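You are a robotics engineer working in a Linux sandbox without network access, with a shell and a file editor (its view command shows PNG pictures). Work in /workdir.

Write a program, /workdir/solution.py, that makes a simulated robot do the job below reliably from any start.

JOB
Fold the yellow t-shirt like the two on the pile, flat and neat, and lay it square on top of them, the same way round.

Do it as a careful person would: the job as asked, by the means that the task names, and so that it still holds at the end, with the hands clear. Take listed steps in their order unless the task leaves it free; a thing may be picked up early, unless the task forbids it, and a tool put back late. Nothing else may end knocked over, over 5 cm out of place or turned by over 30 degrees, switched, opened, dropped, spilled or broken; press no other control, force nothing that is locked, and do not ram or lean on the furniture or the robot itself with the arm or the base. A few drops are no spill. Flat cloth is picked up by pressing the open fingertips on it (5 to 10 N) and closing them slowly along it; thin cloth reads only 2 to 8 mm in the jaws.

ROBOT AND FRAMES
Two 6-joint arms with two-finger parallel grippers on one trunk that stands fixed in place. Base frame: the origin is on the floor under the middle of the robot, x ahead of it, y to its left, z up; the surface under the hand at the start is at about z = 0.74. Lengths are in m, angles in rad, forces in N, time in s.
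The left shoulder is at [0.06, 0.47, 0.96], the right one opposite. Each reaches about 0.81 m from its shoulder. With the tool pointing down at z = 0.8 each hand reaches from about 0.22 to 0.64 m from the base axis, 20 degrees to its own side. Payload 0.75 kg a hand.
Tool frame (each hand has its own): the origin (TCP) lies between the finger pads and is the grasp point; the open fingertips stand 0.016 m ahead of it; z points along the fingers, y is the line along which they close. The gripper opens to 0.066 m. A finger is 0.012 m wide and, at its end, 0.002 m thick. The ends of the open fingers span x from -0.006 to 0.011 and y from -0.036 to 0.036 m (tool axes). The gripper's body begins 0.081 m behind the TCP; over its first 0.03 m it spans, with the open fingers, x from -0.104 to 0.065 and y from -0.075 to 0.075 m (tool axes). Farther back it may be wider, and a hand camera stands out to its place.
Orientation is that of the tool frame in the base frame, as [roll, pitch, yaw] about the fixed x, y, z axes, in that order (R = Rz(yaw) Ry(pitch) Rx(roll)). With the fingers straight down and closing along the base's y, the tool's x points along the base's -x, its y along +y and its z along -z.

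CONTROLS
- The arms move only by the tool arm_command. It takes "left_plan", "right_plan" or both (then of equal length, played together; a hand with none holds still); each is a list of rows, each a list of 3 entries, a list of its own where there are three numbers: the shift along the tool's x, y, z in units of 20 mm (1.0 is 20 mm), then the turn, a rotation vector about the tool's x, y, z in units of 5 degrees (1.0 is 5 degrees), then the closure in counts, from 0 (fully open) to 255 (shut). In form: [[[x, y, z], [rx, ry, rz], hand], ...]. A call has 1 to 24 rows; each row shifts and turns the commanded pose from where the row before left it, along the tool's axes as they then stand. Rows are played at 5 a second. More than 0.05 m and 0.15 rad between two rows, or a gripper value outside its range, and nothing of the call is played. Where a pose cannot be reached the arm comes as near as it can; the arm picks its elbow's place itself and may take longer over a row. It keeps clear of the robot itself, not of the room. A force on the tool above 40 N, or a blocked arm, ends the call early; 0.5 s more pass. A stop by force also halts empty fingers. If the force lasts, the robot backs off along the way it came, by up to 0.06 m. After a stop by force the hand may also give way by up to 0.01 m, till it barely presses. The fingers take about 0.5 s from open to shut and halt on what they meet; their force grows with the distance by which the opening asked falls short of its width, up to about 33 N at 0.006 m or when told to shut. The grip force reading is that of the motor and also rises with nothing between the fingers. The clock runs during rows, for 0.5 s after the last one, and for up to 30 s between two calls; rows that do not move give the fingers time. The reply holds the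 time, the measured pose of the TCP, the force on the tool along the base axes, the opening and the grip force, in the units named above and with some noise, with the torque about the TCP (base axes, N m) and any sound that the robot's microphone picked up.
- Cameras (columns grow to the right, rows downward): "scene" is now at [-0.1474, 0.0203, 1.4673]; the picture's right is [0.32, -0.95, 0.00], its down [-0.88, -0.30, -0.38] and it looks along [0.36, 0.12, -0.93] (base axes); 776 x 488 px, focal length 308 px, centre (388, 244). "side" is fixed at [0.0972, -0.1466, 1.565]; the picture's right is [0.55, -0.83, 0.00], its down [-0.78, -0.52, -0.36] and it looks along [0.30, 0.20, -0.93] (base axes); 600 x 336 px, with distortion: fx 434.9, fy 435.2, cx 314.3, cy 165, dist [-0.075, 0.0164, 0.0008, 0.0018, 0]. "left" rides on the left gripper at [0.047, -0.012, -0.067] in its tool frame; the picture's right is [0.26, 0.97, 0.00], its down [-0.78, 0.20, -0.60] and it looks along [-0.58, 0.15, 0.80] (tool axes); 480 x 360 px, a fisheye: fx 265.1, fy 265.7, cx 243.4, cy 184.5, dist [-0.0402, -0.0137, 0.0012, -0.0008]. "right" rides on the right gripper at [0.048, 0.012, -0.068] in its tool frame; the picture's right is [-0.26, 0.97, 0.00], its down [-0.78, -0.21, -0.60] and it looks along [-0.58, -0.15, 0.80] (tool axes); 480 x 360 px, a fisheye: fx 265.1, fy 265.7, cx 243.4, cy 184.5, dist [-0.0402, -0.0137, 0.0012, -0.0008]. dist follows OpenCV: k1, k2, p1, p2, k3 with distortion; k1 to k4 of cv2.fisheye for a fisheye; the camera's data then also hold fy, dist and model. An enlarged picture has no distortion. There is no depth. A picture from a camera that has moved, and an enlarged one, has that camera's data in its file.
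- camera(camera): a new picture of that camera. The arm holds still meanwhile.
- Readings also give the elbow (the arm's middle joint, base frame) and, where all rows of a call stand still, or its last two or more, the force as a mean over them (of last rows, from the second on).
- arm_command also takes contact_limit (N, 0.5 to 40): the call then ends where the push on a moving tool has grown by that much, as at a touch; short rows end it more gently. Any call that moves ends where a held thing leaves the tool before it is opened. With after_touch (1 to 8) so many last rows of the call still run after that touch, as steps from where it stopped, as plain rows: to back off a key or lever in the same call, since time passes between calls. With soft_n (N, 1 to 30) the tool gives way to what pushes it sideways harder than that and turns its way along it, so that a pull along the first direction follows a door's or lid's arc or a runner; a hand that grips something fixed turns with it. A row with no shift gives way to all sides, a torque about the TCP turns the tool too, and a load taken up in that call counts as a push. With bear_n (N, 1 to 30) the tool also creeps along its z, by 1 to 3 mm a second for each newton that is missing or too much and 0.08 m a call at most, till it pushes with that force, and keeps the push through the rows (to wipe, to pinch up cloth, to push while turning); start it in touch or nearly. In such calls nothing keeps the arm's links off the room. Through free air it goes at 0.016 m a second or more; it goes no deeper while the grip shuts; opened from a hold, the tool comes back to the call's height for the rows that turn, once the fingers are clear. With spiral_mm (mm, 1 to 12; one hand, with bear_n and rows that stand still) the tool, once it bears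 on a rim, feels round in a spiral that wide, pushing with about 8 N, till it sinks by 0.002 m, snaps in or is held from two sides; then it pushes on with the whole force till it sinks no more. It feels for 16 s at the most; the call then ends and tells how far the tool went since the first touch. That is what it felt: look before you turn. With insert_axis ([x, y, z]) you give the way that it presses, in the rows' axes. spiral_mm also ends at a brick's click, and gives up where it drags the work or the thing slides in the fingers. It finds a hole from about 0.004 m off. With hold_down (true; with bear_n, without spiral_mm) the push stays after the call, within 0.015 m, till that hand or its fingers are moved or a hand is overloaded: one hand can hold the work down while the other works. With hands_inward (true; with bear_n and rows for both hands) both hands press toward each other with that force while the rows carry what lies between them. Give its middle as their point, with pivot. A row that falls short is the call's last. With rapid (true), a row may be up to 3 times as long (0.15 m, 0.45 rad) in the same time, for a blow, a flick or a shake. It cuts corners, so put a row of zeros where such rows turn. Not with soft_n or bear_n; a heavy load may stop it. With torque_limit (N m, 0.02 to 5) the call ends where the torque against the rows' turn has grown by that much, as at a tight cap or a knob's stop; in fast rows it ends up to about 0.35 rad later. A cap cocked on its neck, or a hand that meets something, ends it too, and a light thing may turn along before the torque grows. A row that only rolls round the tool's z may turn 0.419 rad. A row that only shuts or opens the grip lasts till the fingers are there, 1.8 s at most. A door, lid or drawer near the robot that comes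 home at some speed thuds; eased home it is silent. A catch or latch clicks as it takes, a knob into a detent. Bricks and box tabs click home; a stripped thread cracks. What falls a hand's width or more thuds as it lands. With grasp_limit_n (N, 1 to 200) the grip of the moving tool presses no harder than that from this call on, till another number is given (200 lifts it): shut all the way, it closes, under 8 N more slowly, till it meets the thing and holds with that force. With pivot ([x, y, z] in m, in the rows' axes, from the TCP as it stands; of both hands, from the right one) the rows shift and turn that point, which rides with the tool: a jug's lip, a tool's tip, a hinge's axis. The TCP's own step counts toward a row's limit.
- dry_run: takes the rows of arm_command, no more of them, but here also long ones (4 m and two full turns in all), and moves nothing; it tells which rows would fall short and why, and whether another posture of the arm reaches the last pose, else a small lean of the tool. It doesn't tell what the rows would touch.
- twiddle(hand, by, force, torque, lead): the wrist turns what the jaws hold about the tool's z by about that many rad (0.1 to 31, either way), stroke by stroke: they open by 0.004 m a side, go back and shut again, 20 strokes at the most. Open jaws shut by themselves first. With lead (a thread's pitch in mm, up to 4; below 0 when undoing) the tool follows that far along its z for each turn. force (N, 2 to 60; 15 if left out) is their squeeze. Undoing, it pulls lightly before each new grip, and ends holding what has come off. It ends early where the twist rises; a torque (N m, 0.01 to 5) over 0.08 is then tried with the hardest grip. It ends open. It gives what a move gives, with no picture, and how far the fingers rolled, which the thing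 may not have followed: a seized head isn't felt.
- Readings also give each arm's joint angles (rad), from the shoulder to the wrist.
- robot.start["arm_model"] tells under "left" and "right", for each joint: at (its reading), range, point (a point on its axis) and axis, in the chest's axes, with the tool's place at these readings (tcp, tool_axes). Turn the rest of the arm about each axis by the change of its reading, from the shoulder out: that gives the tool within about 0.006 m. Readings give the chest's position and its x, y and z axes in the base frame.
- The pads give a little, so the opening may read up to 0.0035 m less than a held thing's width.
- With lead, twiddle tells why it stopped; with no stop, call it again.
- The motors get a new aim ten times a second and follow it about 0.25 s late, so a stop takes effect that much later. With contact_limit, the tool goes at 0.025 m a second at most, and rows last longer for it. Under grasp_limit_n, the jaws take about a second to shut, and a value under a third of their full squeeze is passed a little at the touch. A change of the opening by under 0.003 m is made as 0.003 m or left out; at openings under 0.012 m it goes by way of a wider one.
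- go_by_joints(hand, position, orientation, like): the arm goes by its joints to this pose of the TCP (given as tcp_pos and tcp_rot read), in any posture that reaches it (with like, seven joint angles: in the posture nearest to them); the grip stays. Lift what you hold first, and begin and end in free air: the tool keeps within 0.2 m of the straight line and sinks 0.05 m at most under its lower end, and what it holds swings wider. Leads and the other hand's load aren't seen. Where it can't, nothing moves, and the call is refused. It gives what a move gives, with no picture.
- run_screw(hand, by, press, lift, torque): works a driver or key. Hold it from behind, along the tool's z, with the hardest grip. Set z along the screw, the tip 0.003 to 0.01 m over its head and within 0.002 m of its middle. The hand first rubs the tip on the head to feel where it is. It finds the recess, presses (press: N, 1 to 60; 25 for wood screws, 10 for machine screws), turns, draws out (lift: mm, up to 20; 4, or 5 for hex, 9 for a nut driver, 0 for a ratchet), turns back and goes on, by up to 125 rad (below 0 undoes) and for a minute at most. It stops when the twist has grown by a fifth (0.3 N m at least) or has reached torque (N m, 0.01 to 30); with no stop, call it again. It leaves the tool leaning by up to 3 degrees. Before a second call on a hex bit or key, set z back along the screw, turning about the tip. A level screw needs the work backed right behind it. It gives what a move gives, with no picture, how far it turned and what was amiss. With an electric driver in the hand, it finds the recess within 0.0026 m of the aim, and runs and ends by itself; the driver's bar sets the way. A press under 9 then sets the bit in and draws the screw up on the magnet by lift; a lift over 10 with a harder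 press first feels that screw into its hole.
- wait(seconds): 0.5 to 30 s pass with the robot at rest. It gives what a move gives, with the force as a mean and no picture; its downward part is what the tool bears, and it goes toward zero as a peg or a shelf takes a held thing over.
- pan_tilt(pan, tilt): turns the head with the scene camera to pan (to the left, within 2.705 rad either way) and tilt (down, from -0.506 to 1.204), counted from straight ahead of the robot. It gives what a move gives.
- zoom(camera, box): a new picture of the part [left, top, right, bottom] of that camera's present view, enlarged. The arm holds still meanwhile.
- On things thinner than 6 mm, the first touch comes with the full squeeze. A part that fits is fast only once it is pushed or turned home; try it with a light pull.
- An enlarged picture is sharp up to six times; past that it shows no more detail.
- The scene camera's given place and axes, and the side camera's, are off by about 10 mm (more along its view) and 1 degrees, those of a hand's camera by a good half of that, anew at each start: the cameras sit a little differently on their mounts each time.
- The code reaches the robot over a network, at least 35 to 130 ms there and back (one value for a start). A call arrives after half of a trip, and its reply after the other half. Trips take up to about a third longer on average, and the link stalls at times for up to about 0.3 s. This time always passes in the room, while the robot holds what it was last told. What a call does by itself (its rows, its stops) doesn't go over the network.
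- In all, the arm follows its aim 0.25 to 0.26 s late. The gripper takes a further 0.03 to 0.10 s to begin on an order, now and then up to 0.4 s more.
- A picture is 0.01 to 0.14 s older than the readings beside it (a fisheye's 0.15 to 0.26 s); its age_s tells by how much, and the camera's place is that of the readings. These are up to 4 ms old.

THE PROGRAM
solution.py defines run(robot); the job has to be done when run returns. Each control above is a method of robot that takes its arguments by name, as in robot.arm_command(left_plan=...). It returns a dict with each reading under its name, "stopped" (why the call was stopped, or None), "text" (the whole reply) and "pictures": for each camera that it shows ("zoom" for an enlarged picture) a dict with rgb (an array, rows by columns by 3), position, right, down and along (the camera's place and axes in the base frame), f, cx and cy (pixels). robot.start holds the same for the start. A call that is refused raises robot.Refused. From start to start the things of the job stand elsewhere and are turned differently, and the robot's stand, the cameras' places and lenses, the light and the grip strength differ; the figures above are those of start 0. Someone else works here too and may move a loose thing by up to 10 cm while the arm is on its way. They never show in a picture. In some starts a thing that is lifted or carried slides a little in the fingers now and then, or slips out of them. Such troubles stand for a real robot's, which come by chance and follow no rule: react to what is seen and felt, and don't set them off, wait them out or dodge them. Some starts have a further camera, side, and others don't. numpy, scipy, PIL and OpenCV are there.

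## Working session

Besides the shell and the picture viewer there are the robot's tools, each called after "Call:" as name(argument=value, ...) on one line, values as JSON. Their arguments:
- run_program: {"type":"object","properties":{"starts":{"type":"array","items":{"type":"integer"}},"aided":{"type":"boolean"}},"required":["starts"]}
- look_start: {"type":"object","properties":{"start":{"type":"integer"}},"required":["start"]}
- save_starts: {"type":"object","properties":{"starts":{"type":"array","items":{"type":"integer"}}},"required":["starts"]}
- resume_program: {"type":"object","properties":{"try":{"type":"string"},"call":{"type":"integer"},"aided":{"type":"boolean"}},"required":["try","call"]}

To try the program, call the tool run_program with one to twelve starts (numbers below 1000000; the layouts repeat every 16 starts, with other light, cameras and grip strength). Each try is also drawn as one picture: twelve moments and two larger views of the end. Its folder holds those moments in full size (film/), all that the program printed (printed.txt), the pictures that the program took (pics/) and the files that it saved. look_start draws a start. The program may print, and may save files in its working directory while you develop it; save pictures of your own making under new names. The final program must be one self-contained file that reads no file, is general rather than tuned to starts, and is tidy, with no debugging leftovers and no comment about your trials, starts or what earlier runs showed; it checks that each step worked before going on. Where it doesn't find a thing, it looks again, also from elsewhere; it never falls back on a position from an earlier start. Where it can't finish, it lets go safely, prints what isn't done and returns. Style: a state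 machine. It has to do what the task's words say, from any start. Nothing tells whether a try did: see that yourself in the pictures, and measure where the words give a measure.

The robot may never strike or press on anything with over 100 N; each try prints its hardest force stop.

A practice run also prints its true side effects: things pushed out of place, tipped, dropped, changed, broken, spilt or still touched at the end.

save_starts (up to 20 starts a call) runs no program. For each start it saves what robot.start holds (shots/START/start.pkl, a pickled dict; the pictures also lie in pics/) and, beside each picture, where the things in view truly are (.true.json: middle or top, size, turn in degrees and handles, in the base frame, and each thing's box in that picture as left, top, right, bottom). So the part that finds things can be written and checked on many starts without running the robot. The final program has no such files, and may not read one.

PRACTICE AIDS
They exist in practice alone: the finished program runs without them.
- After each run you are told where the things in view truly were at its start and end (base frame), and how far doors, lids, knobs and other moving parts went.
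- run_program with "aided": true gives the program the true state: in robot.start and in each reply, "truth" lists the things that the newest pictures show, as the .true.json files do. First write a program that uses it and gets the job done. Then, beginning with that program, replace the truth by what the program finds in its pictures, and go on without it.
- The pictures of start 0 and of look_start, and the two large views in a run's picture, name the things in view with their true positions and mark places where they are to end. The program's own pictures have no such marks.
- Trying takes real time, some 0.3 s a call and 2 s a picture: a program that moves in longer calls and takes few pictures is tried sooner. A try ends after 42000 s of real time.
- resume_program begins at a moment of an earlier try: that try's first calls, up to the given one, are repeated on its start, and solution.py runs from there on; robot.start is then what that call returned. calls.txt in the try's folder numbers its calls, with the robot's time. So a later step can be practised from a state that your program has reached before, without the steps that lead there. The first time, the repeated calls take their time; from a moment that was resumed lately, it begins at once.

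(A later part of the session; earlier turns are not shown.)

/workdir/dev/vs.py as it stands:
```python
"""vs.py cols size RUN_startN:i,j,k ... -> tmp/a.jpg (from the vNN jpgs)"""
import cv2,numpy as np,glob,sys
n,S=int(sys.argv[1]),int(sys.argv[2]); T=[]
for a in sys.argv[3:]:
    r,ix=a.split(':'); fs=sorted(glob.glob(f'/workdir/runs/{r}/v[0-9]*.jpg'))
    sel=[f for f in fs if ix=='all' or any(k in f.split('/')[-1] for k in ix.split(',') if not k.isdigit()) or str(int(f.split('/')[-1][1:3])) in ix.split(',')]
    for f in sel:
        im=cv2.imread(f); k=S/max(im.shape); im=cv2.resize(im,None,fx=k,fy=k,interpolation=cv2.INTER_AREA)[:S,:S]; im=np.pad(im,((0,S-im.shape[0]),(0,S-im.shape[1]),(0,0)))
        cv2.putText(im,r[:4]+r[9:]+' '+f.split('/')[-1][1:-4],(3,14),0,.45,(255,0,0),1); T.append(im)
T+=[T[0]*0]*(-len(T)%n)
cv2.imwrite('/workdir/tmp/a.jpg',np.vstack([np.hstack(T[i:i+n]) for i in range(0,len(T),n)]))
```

```bash
cd /workdir; python3 dev/vs.py 6 260 079_start231:all 079_start241:all; grep -n "strip \[\|side \[\|bumps\|taper\|result" runs/079_start241/log.txt runs/079_start239/log.txt runs/079_start226/log.txt | cut -c1-220
```

```text
runs/079_start241/log.txt:72:   strip [0.168 0.386] [0.663 0.066] [-0.999 -0.035] ends 0.011 0.395
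runs/079_start241/log.txt:76:   bumps 0.010 off middle 0.018
runs/079_start241/log.txt:77:   taper 0.023
runs/079_start241/log.txt:120:   side [75. 75. 75. 76. 76. 77. 77. 78. 78. 78. 78. 79. 79.] collar 0.010137463511415017 [-0.008  0.004] area 0.08443124805575103
runs/079_start241/log.txt:159:   strip [0.17  0.384] [0.615 0.092] [-0.995  0.096] ends 0.016 0.393
runs/079_start241/log.txt:163:   bumps 0.007 off middle 0.005
runs/079_start241/log.txt:164:   taper 0.011
runs/079_start241/log.txt:173:   strip [0.17  0.384] [0.615 0.092] [-0.995  0.096] ends 0.017 0.394
runs/079_start241/log.txt:177:   bumps 0.007 off middle 0.005
runs/079_start241/log.txt:178:   taper 0.012
runs/079_start241/log.txt:213:   result size [0.001 0.001] low [-0.003  0.012] high [-0.002  0.013] turn -2.0 out 0.006
runs/079_start239/log.txt:71:   strip [0.157 0.373] [0.637 0.11 ] [-0.996  0.087] ends 0.013 0.379
runs/079_start239/log.txt:75:   bumps 0.002 off middle 0.000
runs/079_start239/log.txt:76:   taper 0.011
runs/079_start239/log.txt:105:   result size [-0.003  0.012] low [-0.004 -0.002] high [-0.007  0.009] turn 0.0 out 0.006
runs/079_start226/log.txt:74:   strip [0.156 0.377] [0.668 0.113] [-0.999  0.044] ends 0.015 0.384
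runs/079_start226/log.txt:78:   bumps 0.001 off middle 0.005
runs/079_start226/log.txt:79:   taper 0.006
runs/079_start226/log.txt:106:   result size [-0.004  0.003] low [-0.011 -0.003] high [-0.016  0.   ] turn 2.0 out 0.004
```

View /workdir/tmp/a.jpg

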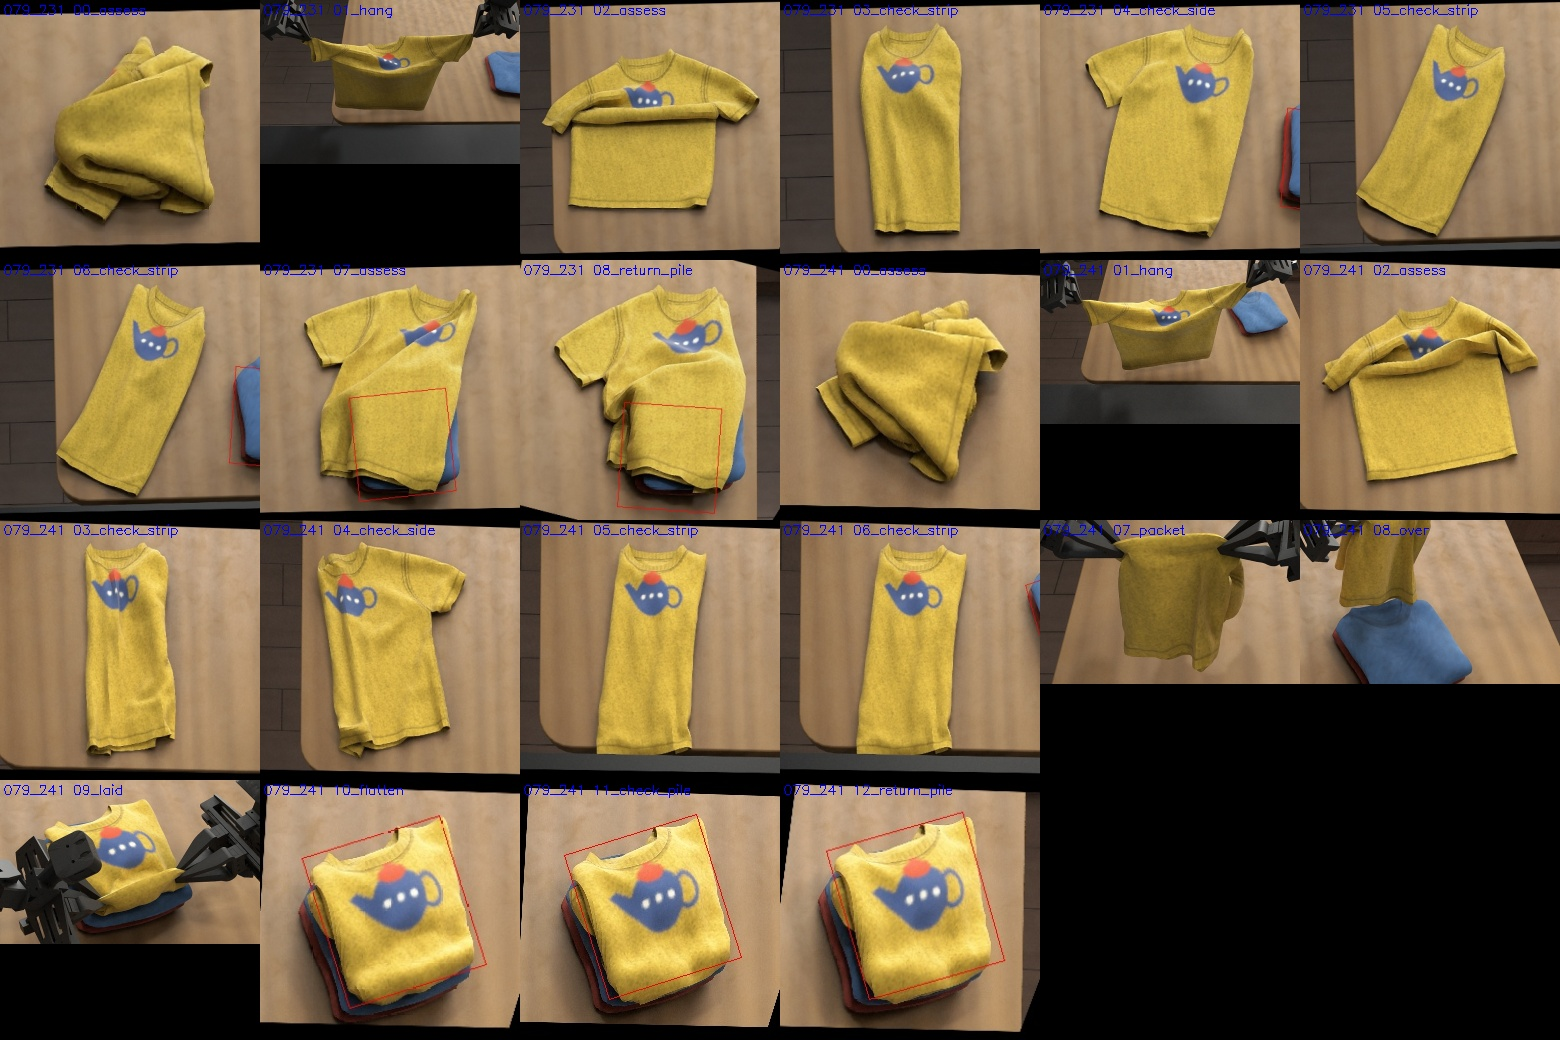

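```bash
cd /workdir; ls dev dev/src; wc -l dev/src/*
```

```text
dev:
__pycache__
both.py
build.py
cmp.py
combos.py
costs.py
creases.py
e1.py
e2.py
e3.py
e4.py
e5.py
e6.py
ed.py
ends.py
feet.py
film.py
folds.py
halves.py
hangs.py
hv.py
isl.py
l10.py
l10b.py
last.sh
lay10.py
layouts.py
lib0.py
mock.py
moved.py
moved2.py
nb.py
off.py
opens.py
pick.py
pleats.py
reach_heap.py
rows.py
seq.sh
shape.py
shape2.py
shifts.py
show.sh
skew.py
sol.py
spans.py
spots.py
spotstat.py
src
src_012
src_013
src_019
src_020
src_025
src_026
src_032
src_038
src_039
src_042
src_053
src_060
src_064
src_069
src_074
src_075
src_076
src_079
stack.py
stretch.py
tables.py
touch.py
v183.py
vs.py
widths.py
x_cal.py
x_e.py
x_par.py
x_run.py
x_slide.py
x_var.py

dev/src:
a_base.py
b_camera.py
c_scene.py
d_shirt.py
e_plan.py
f_machine.py
z_debug.py
  357 dev/src/a_base.py
  107 dev/src/b_camera.py
  122 dev/src/c_scene.py
  191 dev/src/d_shirt.py
  256 dev/src/e_plan.py
  695 dev/src/f_machine.py
   89 dev/src/z_debug.py
 1817 total
```

```bash
cd /workdir/dev; cat src/f_machine.py
```

```text
# ---------------------------------------------------------------- the job

PARKED = {"left": Waypoint(at([0.24, 0.5], 0.27), tool_rotation(-0.7, 0.3)),
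          "right": Waypoint(at([0.24, -0.5], 0.27), tool_rotation(0.7, 0.3))}
HEAD_POSES = ((0.0, 0.85), (0.0, 1.0), (-0.25, 0.9), (0.25, 0.9))
PRESS_FORCE = 12.0                              # how hard a pinching hand presses
PRESS_DEPTHS = (0.006, 0.011)                   # and how far under the table it may aim for that
RETRY_ROLLS = (0.0, 0.06, -0.06, 0.11)          # a pinch misses where the hand leans and one finger stays in the air
SLEEVE_SPAN = 0.39
DEEP_PLEAT = 0.095                              # so much shorter, a laid shirt may hide a pleat under its shoulders
STRIP_WIDTHS = (0.142, 0.171)                   # between which a good strip's width lies
# How far the hands pitch inward for a strip's width: that keeps its tucked sides from swinging out.
TOE_IN = ((0.147, 0.17), (0.15, 0.6))
SIZE_TOLERANCE, STICKING_TOLERANCE = 0.025, 0.015
MOST_FAILURES, MOST_OPENINGS, MOST_TUCKS, MOST_PUSHES = 8, 10, 3, 3


def letting_go(tip, way, sweep=0.025, opening=0.022):
    """Waypoints that open the fingers a little, stroke the pinched edge flat along way, and rise."""
    return [Waypoint(tip + np.r_[way * sweep * share, rise], None, opening)
            for share, rise in ((0.15, 0.0), (0.45, 0.0), (0.8, 0.0), (1.0, 0.01), (1.0, 0.04), (1.0, 0.08))]


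class Folder:
    """The state machine: each state is a method that returns the next one."""

    def __init__(self, robot):
        self.robot = robot
        self.arms = Arms(robot)
        self.head_poses, self.choices = itertools.cycle(HEAD_POSES), itertools.cycle((max, min))
        self.overview = self.correction = self.table = None
        self.pile = self.shift = self.home = None   # the pile, how it is to be slid, and where it stood before
        self.shirt = self.frame = self.collar = self.open_sides = self.ends = self.width = None
        self.spot = self.span = self.side = self.rots = None    # how the hands lay what they hold
        self.lookout = self.assess              # the state that looks again after a failure
        self.wanted = ()                        # the choices of grips that were out of reach
        self.failures = self.openings = self.tucks = self.pushes = 0
        self.seemed_moved = self.was_drawn_out = self.held_pleat = self.is_stacked = False
        self.undone = "the shirt is not folded"

    # ------------------------------------------------------------ looking

    def zoom(self, corners):
        """An enlarged picture that holds these points."""
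        view = View(self.overview, self.correction)
        pixels = view.pixel(corners)
        limit = np.array(view.rgb.shape[1::-1]) - 1
        box = np.r_[np.clip(pixels.min(0), 0, limit - 20), np.clip(pixels.max(0), 20, limit)]
        picture = self.robot.zoom(camera="scene", box=[int(edge) for edge in box])["pictures"]["zoom"]
        return View(picture, self.correction)

    def zoom_on(self, centre, half, height=0.0):
        return self.zoom([at(centre + half * np.array([i, j]), height) for i in (-1, 1) for j in (-1, 1)])

    def zoom_on_table(self):
        return self.zoom([at([x, y], 0.0) for x, y in ((0.35, 0.66), (0.35, -0.66), (0.12, 0.0), (1.0, 0.0))])

    def park(self, hands=HANDS, opening=0.032):
        tips = {hand: self.arms.aim[hand].tip for hand in hands}
        for hand in filter(self.arms.is_twisted, hands):
            self.lift(max(tips[hand][2] - TABLE_Z, 0.17), [hand])
            self.arms.go_by_joints(hand, PARKED[hand])
            tips[hand] = PARKED[hand].tip
        self.arms.move({hand: [Waypoint(at(tip, max(tip[2] - TABLE_Z, 0.1))), PARKED[hand]._replace(opening=opening)]
                        for hand, tip in tips.items()})

    def pile_in(self, wide):
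        rough = find_pile(wide, [0.5, 0.0], 0.65, 0.003)
        return rough and find_pile(self.zoom_on(rough.frame.origin, 0.16, 0.03), rough.frame.origin, 0.17, 0.00125)

    def see_pile(self, wide):
        pile = self.pile_in(wide)
        if not pile:
            raise NotFound("the pile is not in view")
        self.pile, self.shift = pile, fetching_shift(self.table, pile)

    def look(self, height=0.004):
        """Takes the hands out of the way and finds the shirt anew."""
        self.park()
        wide = self.zoom_on_table()
        outline = Shirt(Plan(wide, [0.5, 0.0], 0.65, 0.004, height)).outline
        centre, half = (outline.min(0) + outline.max(0)) / 2, np.ptp(outline, axis=0).max() / 2 + 0.05
        self.shirt = Shirt(Plan(self.zoom_on(centre, half - 0.02, height), centre, half, 0.00125, height))
        show(self)  #D
        return wide

    def see_packet(self):
        """The folded shirt as it lies on the pile."""
        self.look(PILE_HEIGHT + PACKET_HEIGHT / 2)
        return Box(true_outline(self.shirt.plan, self.shirt.outline, PACKET_HEIGHT), self.pile.frame.v)

    def sight_fingertips(self, wide, clearance, x, half):
        """Shows both shut hands to the camera against bare table, near x and half to each side."""
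        middles = np.array([[x + dx, y] for dx in np.arange(0, 0.11, 0.02) for y in (0.03, 0.07, -0.02, -0.07, -0.12)])
        tips = np.array([[at(middle + [0, side * half], 0.12) for side in SIDES] for middle in middles])
        bare = np.minimum(clearance(wide.place(wide.pixel(tips), 0.0)).min(1), 0.06)
        reach = np.min([best_margin(hand, tips[:, i, :2], 0.0) for i, hand in enumerate(HANDS)], 0)
        tips = tips[(bare + np.minimum(reach - 0.02, 0) * 10).argmax()]
        self.arms.move({hand: [Waypoint(tip, tool_rotation(-side * 1.25, 0.6), 0.0)]
                        for hand, side, tip in zip(HANDS, SIDES, tips)})
        view = self.zoom_on(tips.mean(0)[:2], half + 0.1, 0.12)
        pixels = {hand: find_fingertip(view, self.arms.measured(hand)) for hand in HANDS}
        return [(hand, self.arms.measured(hand).tip, view.picture, pixel)
                for hand, pixel in pixels.items() if pixel is not None]

    # ------------------------------------------------------------ handling

    def for_both(self, grips):
        """Two grips, each given to the hand that is better placed for it."""
        choices = [dict(zip(HANDS, order)) for order in (grips, grips[::-1])]
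        choices = [c for c in choices if (c["left"].meet - c["right"].meet)[1] > -0.03]
        rated = [(choose_postures(choice, self.pile), choice) for choice in choices]
        rated = [(cost_of(postures.values()), choice) for postures, choice in rated if postures]
        if not rated:
            raise OutOfReach(*choices)
        return min(rated, key=lambda item: item[0])[1]

    def pinch(self, grips):
        """Pinches up the cloth, after a last look that it still lies there."""
        chosen = choose_postures(grips, self.pile)
        if not chosen:
            raise OutOfReach(grips)
        log("   pinch", *[f"{h} meet {grips[h].meet} place {p.place} cost {p.cost:.2f} fingers {p.rot.apply(UP)} y {p.rot.apply([0, 1, 0])}" for h, p in chosen.items()])  #D
        self.arms.move({hand: [Waypoint(at(place, 0.09), rot, grips[hand].width), Waypoint(at(place, 0.045), rot)]
                        for hand, (_, place, rot) in chosen.items()})
        centre, half = self.shirt.plan.centre, self.shirt.plan.count * self.shirt.plan.cell
        self.seemed_moved = not self.seemed_moved and self.shirt.has_moved(
            Plan(self.zoom_on(centre, half), centre, half, 0.002, 0.004))
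        if self.seemed_moved:
            raise StepFailed("the shirt seems to have been moved")
        drift = {hand: 0.7 * self.arms.lag(hand)[:2] for hand in grips}
        strokes = dict.fromkeys(grips)
        for retry, roll in enumerate(RETRY_ROLLS):
            shifts = {hand: retry * grips[hand].step - drift[hand] for hand in strokes
                      if not self.arms.holds(hand, grips[hand].least)}
            if not shifts:
                break
            if retry:
                log("   RETRY", list(shifts))  #D
                rots = {hand: Rotation.from_rotvec(np.r_[left_of(grips[hand].across), 0.0] * roll) * chosen[hand].rot
                        for hand in shifts}
                self.press({hand: strokes[hand][::-1] for hand in shifts}, 0.016)
                self.arms.move({hand: [Waypoint(None, rot, grips[hand].width)] for hand, rot in rots.items()})
            self.touch_down({hand: at(chosen[hand].place + shift, grips[hand].width / 2 * np.sin(grips[hand].roll))
                             for hand, shift in shifts.items()})
            log("   roll", *[f"{h} {np.degrees(self.arms.measured(h).rot.apply([0, 1, 0])[2] * np.sign(self.arms.measured(h).rot.apply([0, 1, 0])[:2] @ grips[h].across)):.1f} T{self.arms.reading[h + '_ft_torque']}" for h in shifts])  #D
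            strokes = {hand: self.shutting(hand, grips[hand].meet + shift, grips[hand].roll)
                       for hand, shift in shifts.items()}
            self.press(strokes, 0.03)
        self.check_hold(grips)

    def touch_down(self, tips):
        """Lowers open fingers in small steps until each hand bears on the table."""
        arms = self.arms
        for rises in ((0.02, 0.012, 0.007), (0.002,), (-0.002,), (-0.007,), (-0.012,), (-0.017,)):
            with contextlib.suppress(StepFailed):
                arms.move({hand: [Waypoint(tip + rise * UP) for rise in rises] for hand, tip in tips.items()})
            tips = {hand: tip for hand, tip in tips.items()
                    if rises[-1] > 0 and arms.lag(hand)[2] < 0.009 and arms.bearing(hand) < 9
                    or arms.height(hand) > 0.01 and arms.bearing(hand) < 3.5}

    def pressing_level(self, hand):
        """The height to aim for so that a hand that has touched down presses; the less low, the stiffer the arm."""
        lag, bearing = self.arms.lag(hand)[2], self.arms.bearing(hand)
        depth = np.clip(PRESS_FORCE * max(lag, 0.003) / max(bearing, 1), *PRESS_DEPTHS)
        log(f"   depth {hand} {depth:.4f}")  #D
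        return self.arms.height(hand) - max(depth, lag + 0.001 * (6 - max(bearing, 0)))

    def shutting(self, hand, meet, roll):
        """Waypoints that press the fingertips down and shut them toward meet."""
        start, _, opening = self.arms.aim[hand]
        level, sinking = self.pressing_level(hand), opening / 2 * np.sin(roll) - 0.003
        return [Waypoint(at(meet * share + start[:2] * (1 - share), level - sinking * share),
                         opening=opening * (1 - share))
                for share in (0.0, 0.0, 0.0, 0.2, 0.4, 0.6, 0.8, 1.0)]

    def press(self, strokes, height):
        """Plays strokes along the table and rises; where the force gets too high, the rest is played more lightly."""
        for relief in (0.0, 0.003, 0.006):
            with contextlib.suppress(StepFailed):
                return self.arms.move({hand: [point._replace(tip=point.tip + relief * UP) for point in stroke]
                                       + [Waypoint(at(stroke[-1].tip, height))] for hand, stroke in strokes.items()})
            done = min(np.argmin([abs(point.opening - self.arms.measured(hand).opening) for point in stroke])
                       for hand, stroke in strokes.items())
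            strokes = {hand: stroke[done:] for hand, stroke in strokes.items()}
        raise StepFailed("the fingers could not be pressed on the cloth")

    def check_hold(self, hands=HANDS):
        for hand in hands:
            if not self.arms.holds(hand):
                raise StepFailed(f"the {hand} hand holds no cloth")

    def lift(self, height, hands=HANDS):
        self.arms.move({hand: [Waypoint(at(self.arms.aim[hand].tip, height))] for hand in hands})

    def let_go(self, ways, **how):
        self.arms.move({hand: letting_go(self.arms.aim[hand].tip, way, **how) for hand, way in ways.items()})

    def carry(self, path, hands=HANDS):
        """The hands, their span apart across the spot's axis, go through (v, height) along it."""
        spot, routes = self.spot, {}
        for (hand, side), own in zip(sides_for(spot.v).items(), SIDES):
            rot = tool_rotation(angle_of(-side * spot.u) + own * 0.17, 0.35)
            routes[hand] = [Waypoint(at(spot.world([side * self.span / 2, v]), height), rot) for v, height in path]
        self.arms.move({hand: routes[hand] for hand in hands})

    def along_crease(self, path, speed=0.24):
        """The hands at the crease's ends go through (u, height), each given for both or for each of them."""
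        routes = {}
        for i, (hand, end) in enumerate(zip(self.rots, (-1, 1))):
            v = CREASE_MIDDLE + end * self.span / 2
            own = [[np.broadcast_to(value, 2)[i] for value in point] for point in path]
            routes[hand] = [Waypoint(at(self.spot.world([self.side * u, v]), height), self.rots[hand])
                            for u, height in own]
        self.arms.move(routes, speed)
        self.check_hold()

    def let_go_crease(self):
        outward = 1.5 * self.side * self.spot.u
        self.let_go({hand: unit(outward + end * self.spot.v) for hand, end in zip(self.rots, (-1, 1))})

    def hold_fold(self, frame, path, speed=0.24, slope=0.0):
        """The hands at the fold go through (v, height) in a frame; slope is how much too high the left one runs."""
        turn = Rotation.from_rotvec(UP * wrap(angle_of(frame.v) - angle_of(self.frame.v)))
        routes = {}
        for (hand, side), own in zip(sides_for(frame.v).items(), SIDES):
            tips = [at(frame.world([side * self.span / 2, v]), height - own * slope / 2) for v, height in path]
            routes[hand] = [Waypoint(tip, swung(hand, tip, turn * self.rots[hand])) for tip in tips]
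        self.arms.move(routes, speed)

    def push_pile(self, goal):
        """Slides the pile sideways to a goal frame with the open fingertips of the nearer hand, low on its side."""
        frame = self.pile.frame
        across, along = frame.local(goal.origin)
        side, hand = np.sign(across), nearer_hand(frame.origin)
        contact = -np.array([side, np.clip(along / abs(across), -0.3, 0.3)]) * (self.pile.size[0] / 2 + 0.004)

        def beside(frame, gap, height):
            return at(frame.world(contact - [side * gap, 0.0]), height)

        ahead = azimuth(hand, beside(frame, 0.0, 0.0))
        halfway = tool_rotation(ahead + wrap(angle_of(side * frame.u) - ahead) / 2, 0.5)
        first, last = (tool_rotation(angle_of(side * each.u), 0.5) for each in (frame, goal))
        self.pushes += 1
        self.arms.move({hand: [Waypoint(beside(frame, 0.05, 0.2), halfway, 0.06),
                               Waypoint(beside(frame, 0.05, 0.11), first), Waypoint(beside(frame, 0.05, 0.02))]})
        pushed = Waypoint(beside(goal, 0.0, 0.007), last)
        self.arms.move({hand: [Waypoint(beside(frame, 0.04, 0.007)), pushed, pushed]}, 0.08)
        self.arms.move({hand: [Waypoint(beside(goal, 0.04, 0.025)), Waypoint(beside(goal, 0.05, 0.11)),
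< truncated lines 250-420 >
...   if self.arms.span() < span - 0.02 and self.openings < MOST_OPENINGS:
                return self.drop_crease
        self.along_crease([(0.04, 0.2), TUCK[0]])
        while self.arms.span() > self.span - 0.014 and self.span < LENGTH - 0.02:
            self.span += 0.014
            self.along_crease(TUCK[:1])
        log("   span", self.arms.span(), "asked", self.span)  #D
        return self.tuck_sides

    def drop_crease(self):
        """Lets go of a crease that is taut too soon: a hand holds a hidden pleat, so the shirt is to be spread anew."""
        self.span, self.openings, self.held_pleat = self.arms.span() - 0.01, self.openings + 1, True
        self.along_crease([(0.01, 0.05), (-0.02, 0.02)])
        self.let_go_crease()
        if self.open_sides != SIDES:
            return self.assess
        self.look()
        self.ends = self.shirt.widest_points(self.spot)
        return self.hang_by_ends

    def tuck_sides(self):
        """Lays the far side down, the body over it, and the held side under the body."""
        self.along_crease([(u, height + TUCK_EXTRA) for u, height in TUCK[1:TUCK_TURN]]
                          + [(u + TUCK_EXTRA, height) for u, height in TUCK[TUCK_TURN:]], 0.18)
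        self.lookout, self.tucks = self.check_strip, self.tucks + 1
        self.let_go_crease()
        return self.check_strip

    def check_strip(self):
        """Measures the strip; a crooked one is tucked anew."""
        self.see_pile(self.look(0.008))
        box = Box(self.shirt.outline, self.spot.v)
        self.frame = Frame(box.frame.world([0.0, box.frame.local(box.outline)[:, 1].min()]), box.frame.v)
        self.width, length = box.size
        edges = np.array([self.shirt.side_edge(self.frame, side, 0.06, LENGTH - 0.04) for side in SIDES])
        log("   strip", box.size, self.frame.origin, self.frame.v, "ends", *[f"{self.shirt.end_edge(self.frame, e, 0.0):.3f}" for e in (-1, 1)])  #D
        for edge in edges: log("   edge", (1000 * edge[::3]).round())  #D
        collar = self.shirt.collar(self.frame); log("   strip collar", collar.score, self.frame.local(collar.frame.origin), "print", self.frame.local(self.shirt.print_centre))  #D
        if length < LENGTH - 0.05 or self.width > 2 * HALF_WIDTH - 0.05 or not self.shirt.shows_print:
            self.lookout = self.assess
            return self.assess
        bumps = max(from_line(edge).max() for edge in edges)
        off_middle = abs(self.frame.local(self.shirt.print_centre)[0] - PRINT_OFFSET)
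        log(f"   bumps {bumps:.3f} off middle {off_middle:.3f}")  #D
        taper = np.ptp(edges.sum(0)); log(f"   taper {taper:.3f}")  #D
        is_good = (STRIP_WIDTHS[0] < self.width < STRIP_WIDTHS[1] and np.ptp(edges.sum(0)) < 0.035
                   and bumps < 0.015 and off_middle < 0.025)
        is_good = is_good and self.tucks >= globals().get("FORCE_TUCKS", 0)  #D
        if not is_good and self.tucks < MOST_TUCKS:
            return self.hang_by_edge
        return self.fetch_pile if np.linalg.norm(self.shift) > 0.01 and self.pushes < MOST_PUSHES else self.take_strip

    def hang_by_edge(self):
        """Takes a crooked strip at both ends of one long edge; where it cannot, the strip stays as it is."""
        if self.take_lengthwise(SIDES, self.edge_grips, unfolding_spot):
            return self.unfold_side
        self.tucks = MOST_TUCKS
        return self.check_strip

    def unfold_side(self):
        """Lets the strip hang from its edge, so that the other side falls open, and lays it down so."""
        self.span = self.arms.span() + 0.03
        self.lift(0.08)
        self.along_crease([(-0.04, 0.22), UNFOLD[0]])
        self.along_crease(UNFOLD[1:], 0.18)
        self.let_go_crease()
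        return self.check_side

    def check_side(self):
        """Sees whether that side lies open, with a straight edge and the collar in its place."""
        self.see_pile(self.look())
        side, frame = -self.side, Box(self.shirt.outline, self.spot.v).frame
        hem = self.shirt.end_edge(frame, 1, 0.0)
        edge = self.shirt.side_edge(frame, side, hem - 0.16, hem - 0.04)
        self.frame = Frame(frame.world([side * (np.median(edge) - HALF_WIDTH), hem - LENGTH]), frame.v)
        self.collar, score = self.shirt.collar(self.frame)
        log("   side", (1000 * edge).round(), "collar", score, self.frame.local(self.collar.origin), "area", self.shirt.area)  #D
        if score > 0.005 and self.shirt.shows_print and np.ptp(edge) < 0.025:
            self.open_sides = [side]
            return self.hang_by_crease
        return self.assess

    # ------------------------------------------------------------ states: stacking

    def fetch_pile(self):
        """Slides the pile to where both hands reach over it."""
        self.home = self.home or self.pile.frame
        self.push_pile(Frame(self.pile.frame.origin + self.shift, self.pile.frame.v))
        return self.check_strip

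    def take_strip(self):
        """Takes the strip by both sides at half its length."""
        frame, grips = self.frame, {}
        for hand, side in sides_for(frame.v).items():
            edge = self.shirt.side_edge(frame, side, HALF_LENGTH - 0.01, HALF_LENGTH + 0.01).mean()
            grips[hand] = fold_grip(frame.world([side * (edge - 0.023), HALF_LENGTH]), frame.v, -side * frame.u)
        self.pinch(grips)
        self.span = np.linalg.norm(grips["left"].meet - grips["right"].meet) + 0.012
        toe_in = -np.r_[frame.v, 0.0] * np.interp(self.width, *TOE_IN)
        self.rots = {hand: Rotation.from_rotvec(side * toe_in) * self.arms.aim[hand].rot
                     for hand, side in sides_for(frame.v).items()}
        return self.lay_on_pile

    def lay_on_pile(self):
        """Lifts the strip, so that it hangs folded in half, and lays it on the pile, collar first."""
        self.lookout = self.assess
        self.hold_fold(self.frame, [(HALF_LENGTH, 0.15), (HALF_LENGTH, 0.27)])
        keep(self.zoom_on(self.frame.world([0, .2]), 0.14, 0.17).rgb, "packet")  #D
        seen = self.pile_in(self.zoom_on_table())
        if seen and np.abs(seen.size - self.pile.size).max() < 0.01 and seen.frame.v @ self.pile.frame.v > 0.8:
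            log("   pile again", seen.frame.origin - self.pile.frame.origin)  #D
            if np.linalg.norm(seen.frame.origin - self.pile.frame.origin) > 0.015:
                self.pile = seen
        pile, path = self.pile.frame, [(v, PILE_HEIGHT + height) for v, height in STACK]
        self.hold_fold(pile, path[:STACK_TOUCH])
        keep(self.zoom_on(pile.origin, 0.16, 0.15).rgb, "over"); dump("over", (self.zoom_on(pile.origin, 0.18, 0.1).picture, {h: tuple(self.arms.measured(h)) for h in HANDS}))  #D
        self.check_hold()
        try:
            self.hold_fold(pile, path[STACK_TOUCH:], 0.15, self.arms.height("left") - self.arms.height("right"))
        except StepFailed:
            if min(map(self.arms.height, HANDS)) > PILE_HEIGHT + 0.07:
                raise
        keep(self.zoom_on(pile.origin, 0.15, 0.06).rgb, "laid")  #D
        self.lookout = self.check_pile
        self.let_go({hand: side * pile.u for hand, side in sides_for(pile.v).items()}, sweep=0.045, opening=0.03)
        return self.flatten

    def flatten(self):
        """Pats down the ridge that the two grips have left along the fold."""
        self.see_packet(); dump("unpatted", self.shirt.plan.view.picture)  #D
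        frame, hand = self.pile.frame, nearer_hand(self.pile.frame.origin)
        side = sides_for(frame.v)[hand]
        self.park(set(HANDS) - {hand})
        rot = tool_rotation(angle_of(-side * frame.u), STEEPEST_PITCH)
        pats = [Waypoint(at(frame.world([side * u, RIDGE]), PILE_HEIGHT + height), rot)
                for u in (0.06, -0.06, -0.025, 0.025) for height in (0.07, 0.009, 0.009, 0.07)]
        self.arms.move({hand: [Waypoint(pats[0].tip + 0.05 * UP, rot)]})
        self.arms.move({hand: pats}, 0.12)
        return self.check_pile

    def check_pile(self):
        """Measures the folded shirt against the pile."""
        packet, pile = self.see_packet(), self.pile
        low, high = extent_of(packet.outline, pile.frame) - extent_of(pile.outline, pile.frame)
        sticking_out = -depth_in(packet.corners(), packet.outline).min()
        log("   result size", high - low, "low", low, "high", high, "turn", np.degrees(wrap(angle_of(packet.frame.v) - angle_of(pile.frame.v))).round(), f"out {sticking_out:.3f}")  #D
        log_packet(self)  #D
        self.is_stacked, self.undone = True, None
        if np.abs([low, high, high - low]).max() > SIZE_TOLERANCE:
            self.undone = "the folded shirt does not lie square on the pile"
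        if sticking_out > STICKING_TOLERANCE or not self.shirt.shows_print:
            self.undone = "the shirt on the pile is not folded neatly"
        return self.finish

    def finish(self):
        """Takes the hands away, once the pile stands where it stood."""
        self.lookout = self.finish
        if self.home:
            self.pushes = 0
            return self.return_pile
        self.park()
        return None

    def return_pile(self):
        """Slides the pile back, and again while it is seen beside its place."""
        home, self.home = self.home, None
        self.push_pile(home)
        if self.is_stacked:
            self.pile.frame = self.see_packet().frame
        else:
            self.see_pile(self.look())
        across, along = np.abs(self.pile.frame.local(home.origin))
        log("   home", self.pile.frame.local(home.origin), np.degrees(wrap(angle_of(home.v) - angle_of(self.pile.frame.v))))  #D
        if across > max(0.025, along) and self.pushes < MOST_PUSHES:
            self.home = home
            return self.return_pile
        if np.hypot(across, along) > 0.05:
            self.undone = self.undone or "the pile is not back in its place"
        return self.finish

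    # ------------------------------------------------------------ states: when a step has failed

    def slide_shirt(self):
        """Slides the shirt under the open fingertips of one hand: a heap by its middle, a flat one by its front."""
        shift = sliding_shift(self.wanted, self.shirt.outline, self.table, self.pile)
        log("   slide", shift)  #D
        if shift is None:
            return self.draw_out
        frame, options = Frame(self.shirt.centre, shift), []
        front = self.shirt.end_edge(frame, 1, 0.0) - 0.04 if self.shirt.area > 0.045 else 0.0
        for back, hand in itertools.product(np.arange(0, front + 0.06, 0.02), HANDS):
            place = frame.world([0.0, front - back])
            start, end = (postures_for(hand, loose_grip(xy, frame.u, frame.v), self.pile)
                          for xy in (place, place + shift))
            if start and end:
                options.append((start[0].cost + end[0].cost + 40 * back, hand, start[0]))
        if not options:
            return self.draw_out
        _, hand, (_, place, rot) = min(options, key=lambda option: option[0])
        self.arms.move({hand: [Waypoint(at(place, 0.11), rot, 0.06), Waypoint(at(place, 0.045))]})
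        self.touch_down({hand: at(place, 0.0)})
        level = self.pressing_level(hand) + 0.002
        self.arms.move({hand: [Waypoint(at(place + share * shift, level)) for share in (0.0, 1.1)]}, 0.08)
        self.lift(0.1, [hand])
        return self.lookout

    def draw_out(self):
        """Lifts the shirt with one hand, by an end that this hand reaches well."""
        options = []
        for end, hand in itertools.product(self.shirt.outline[::8], HANDS):
            grip = edge_grip(end, self.shirt.way_out(end), 0.022)
            for posture in postures_for(hand, grip, self.pile)[:1]:
                options.append((posture.cost - 15 * np.linalg.norm(end - self.shirt.centre), hand, grip))
        if not options:
            raise GiveUp("the shirt lies beyond the reach of both hands, so it is not folded")
        _, hand, grip = min(options, key=lambda option: option[0])
        self.lookout = self.assess
        self.pinch({hand: grip})
        self.lift(0.15, [hand])
        return self.recover

    def recover(self):
        """Lays down slack what hangs from the hands, drawn out over the table; one hand, unless they stand abreast."""
        hanging = [hand for hand in HANDS if self.arms.holds(hand) and self.arms.height(hand) > 0.1]
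        if not hanging or not self.pile:
            return self.release
        self.spot = opening_spot(self.table, self.pile, SLEEVE_SPAN)
        ahead, abreast, _ = self.arms.aim["left"].tip - self.arms.aim["right"].tip
        if len(hanging) == 2 and abreast > abs(ahead):
            self.span = self.arms.span() - 0.04
            self.carry([(-0.27, 0.32), (-0.22, 0.2), (-0.06, 0.025)])
        else:
            holder = max(hanging, key=lambda hand: self.arms.aim[hand].tip[0])
            self.park(set(HANDS) - {holder})
            for span, place in ((-0.15, (-0.1, 0.36)), (SLEEVE_SPAN, (-0.06, 0.025))):
                self.span = span
                self.carry([place], [holder])
        return self.release

    def release(self):
        """Opens both hands, takes them away, and looks again unless too much has failed."""
        for hand, side in zip(HANDS, SIDES):
            tip = self.arms.aim[hand].tip + [0.0, 0.025 * side, 0.03]
            raised = at(tip, max(tip[2] - TABLE_Z, 0.15))
            with contextlib.suppress(StepFailed):
                self.arms.move({hand: [Waypoint(opening=0.032), Waypoint(tip), Waypoint(raised)]})
        for hand in HANDS:
            self.arms.go_by_joints(hand, PARKED[hand])
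        if self.failures >= MOST_FAILURES:
            return self.finish
        return self.lookout if self.table is not None else self.survey

    def run(self):
        state = self.survey
        state = getattr(self, 'first', state)  #D
        while state and self.failures < MOST_FAILURES + 3:
            try:
                checkpoint(self, state)  #D
                state = state()
            except GiveUp as reason:
                self.undone, state = str(reason), self.finish
            except Exception as failure:        # whatever it was, the hands have to let go safely
                log("   FAILED", failure, '' if isinstance(failure, StepFailed) else __import__('traceback').format_exc())  #D
                print(f"{state.__name__} failed: {failure}")
                self.failures += 1
                if isinstance(failure, NotFound):
                    self.table = None
                if isinstance(failure, OutOfReach) and self.failures < MOST_FAILURES:
                    self.wanted, state = failure.choices, self.slide_shirt
                else:
                    state = self.release if state == self.recover else self.recover
        print(f"Not done: {self.undone}." if self.undone else "The shirt lies folded on the pile.")


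def run(robot):
    Folder(robot).run()
```

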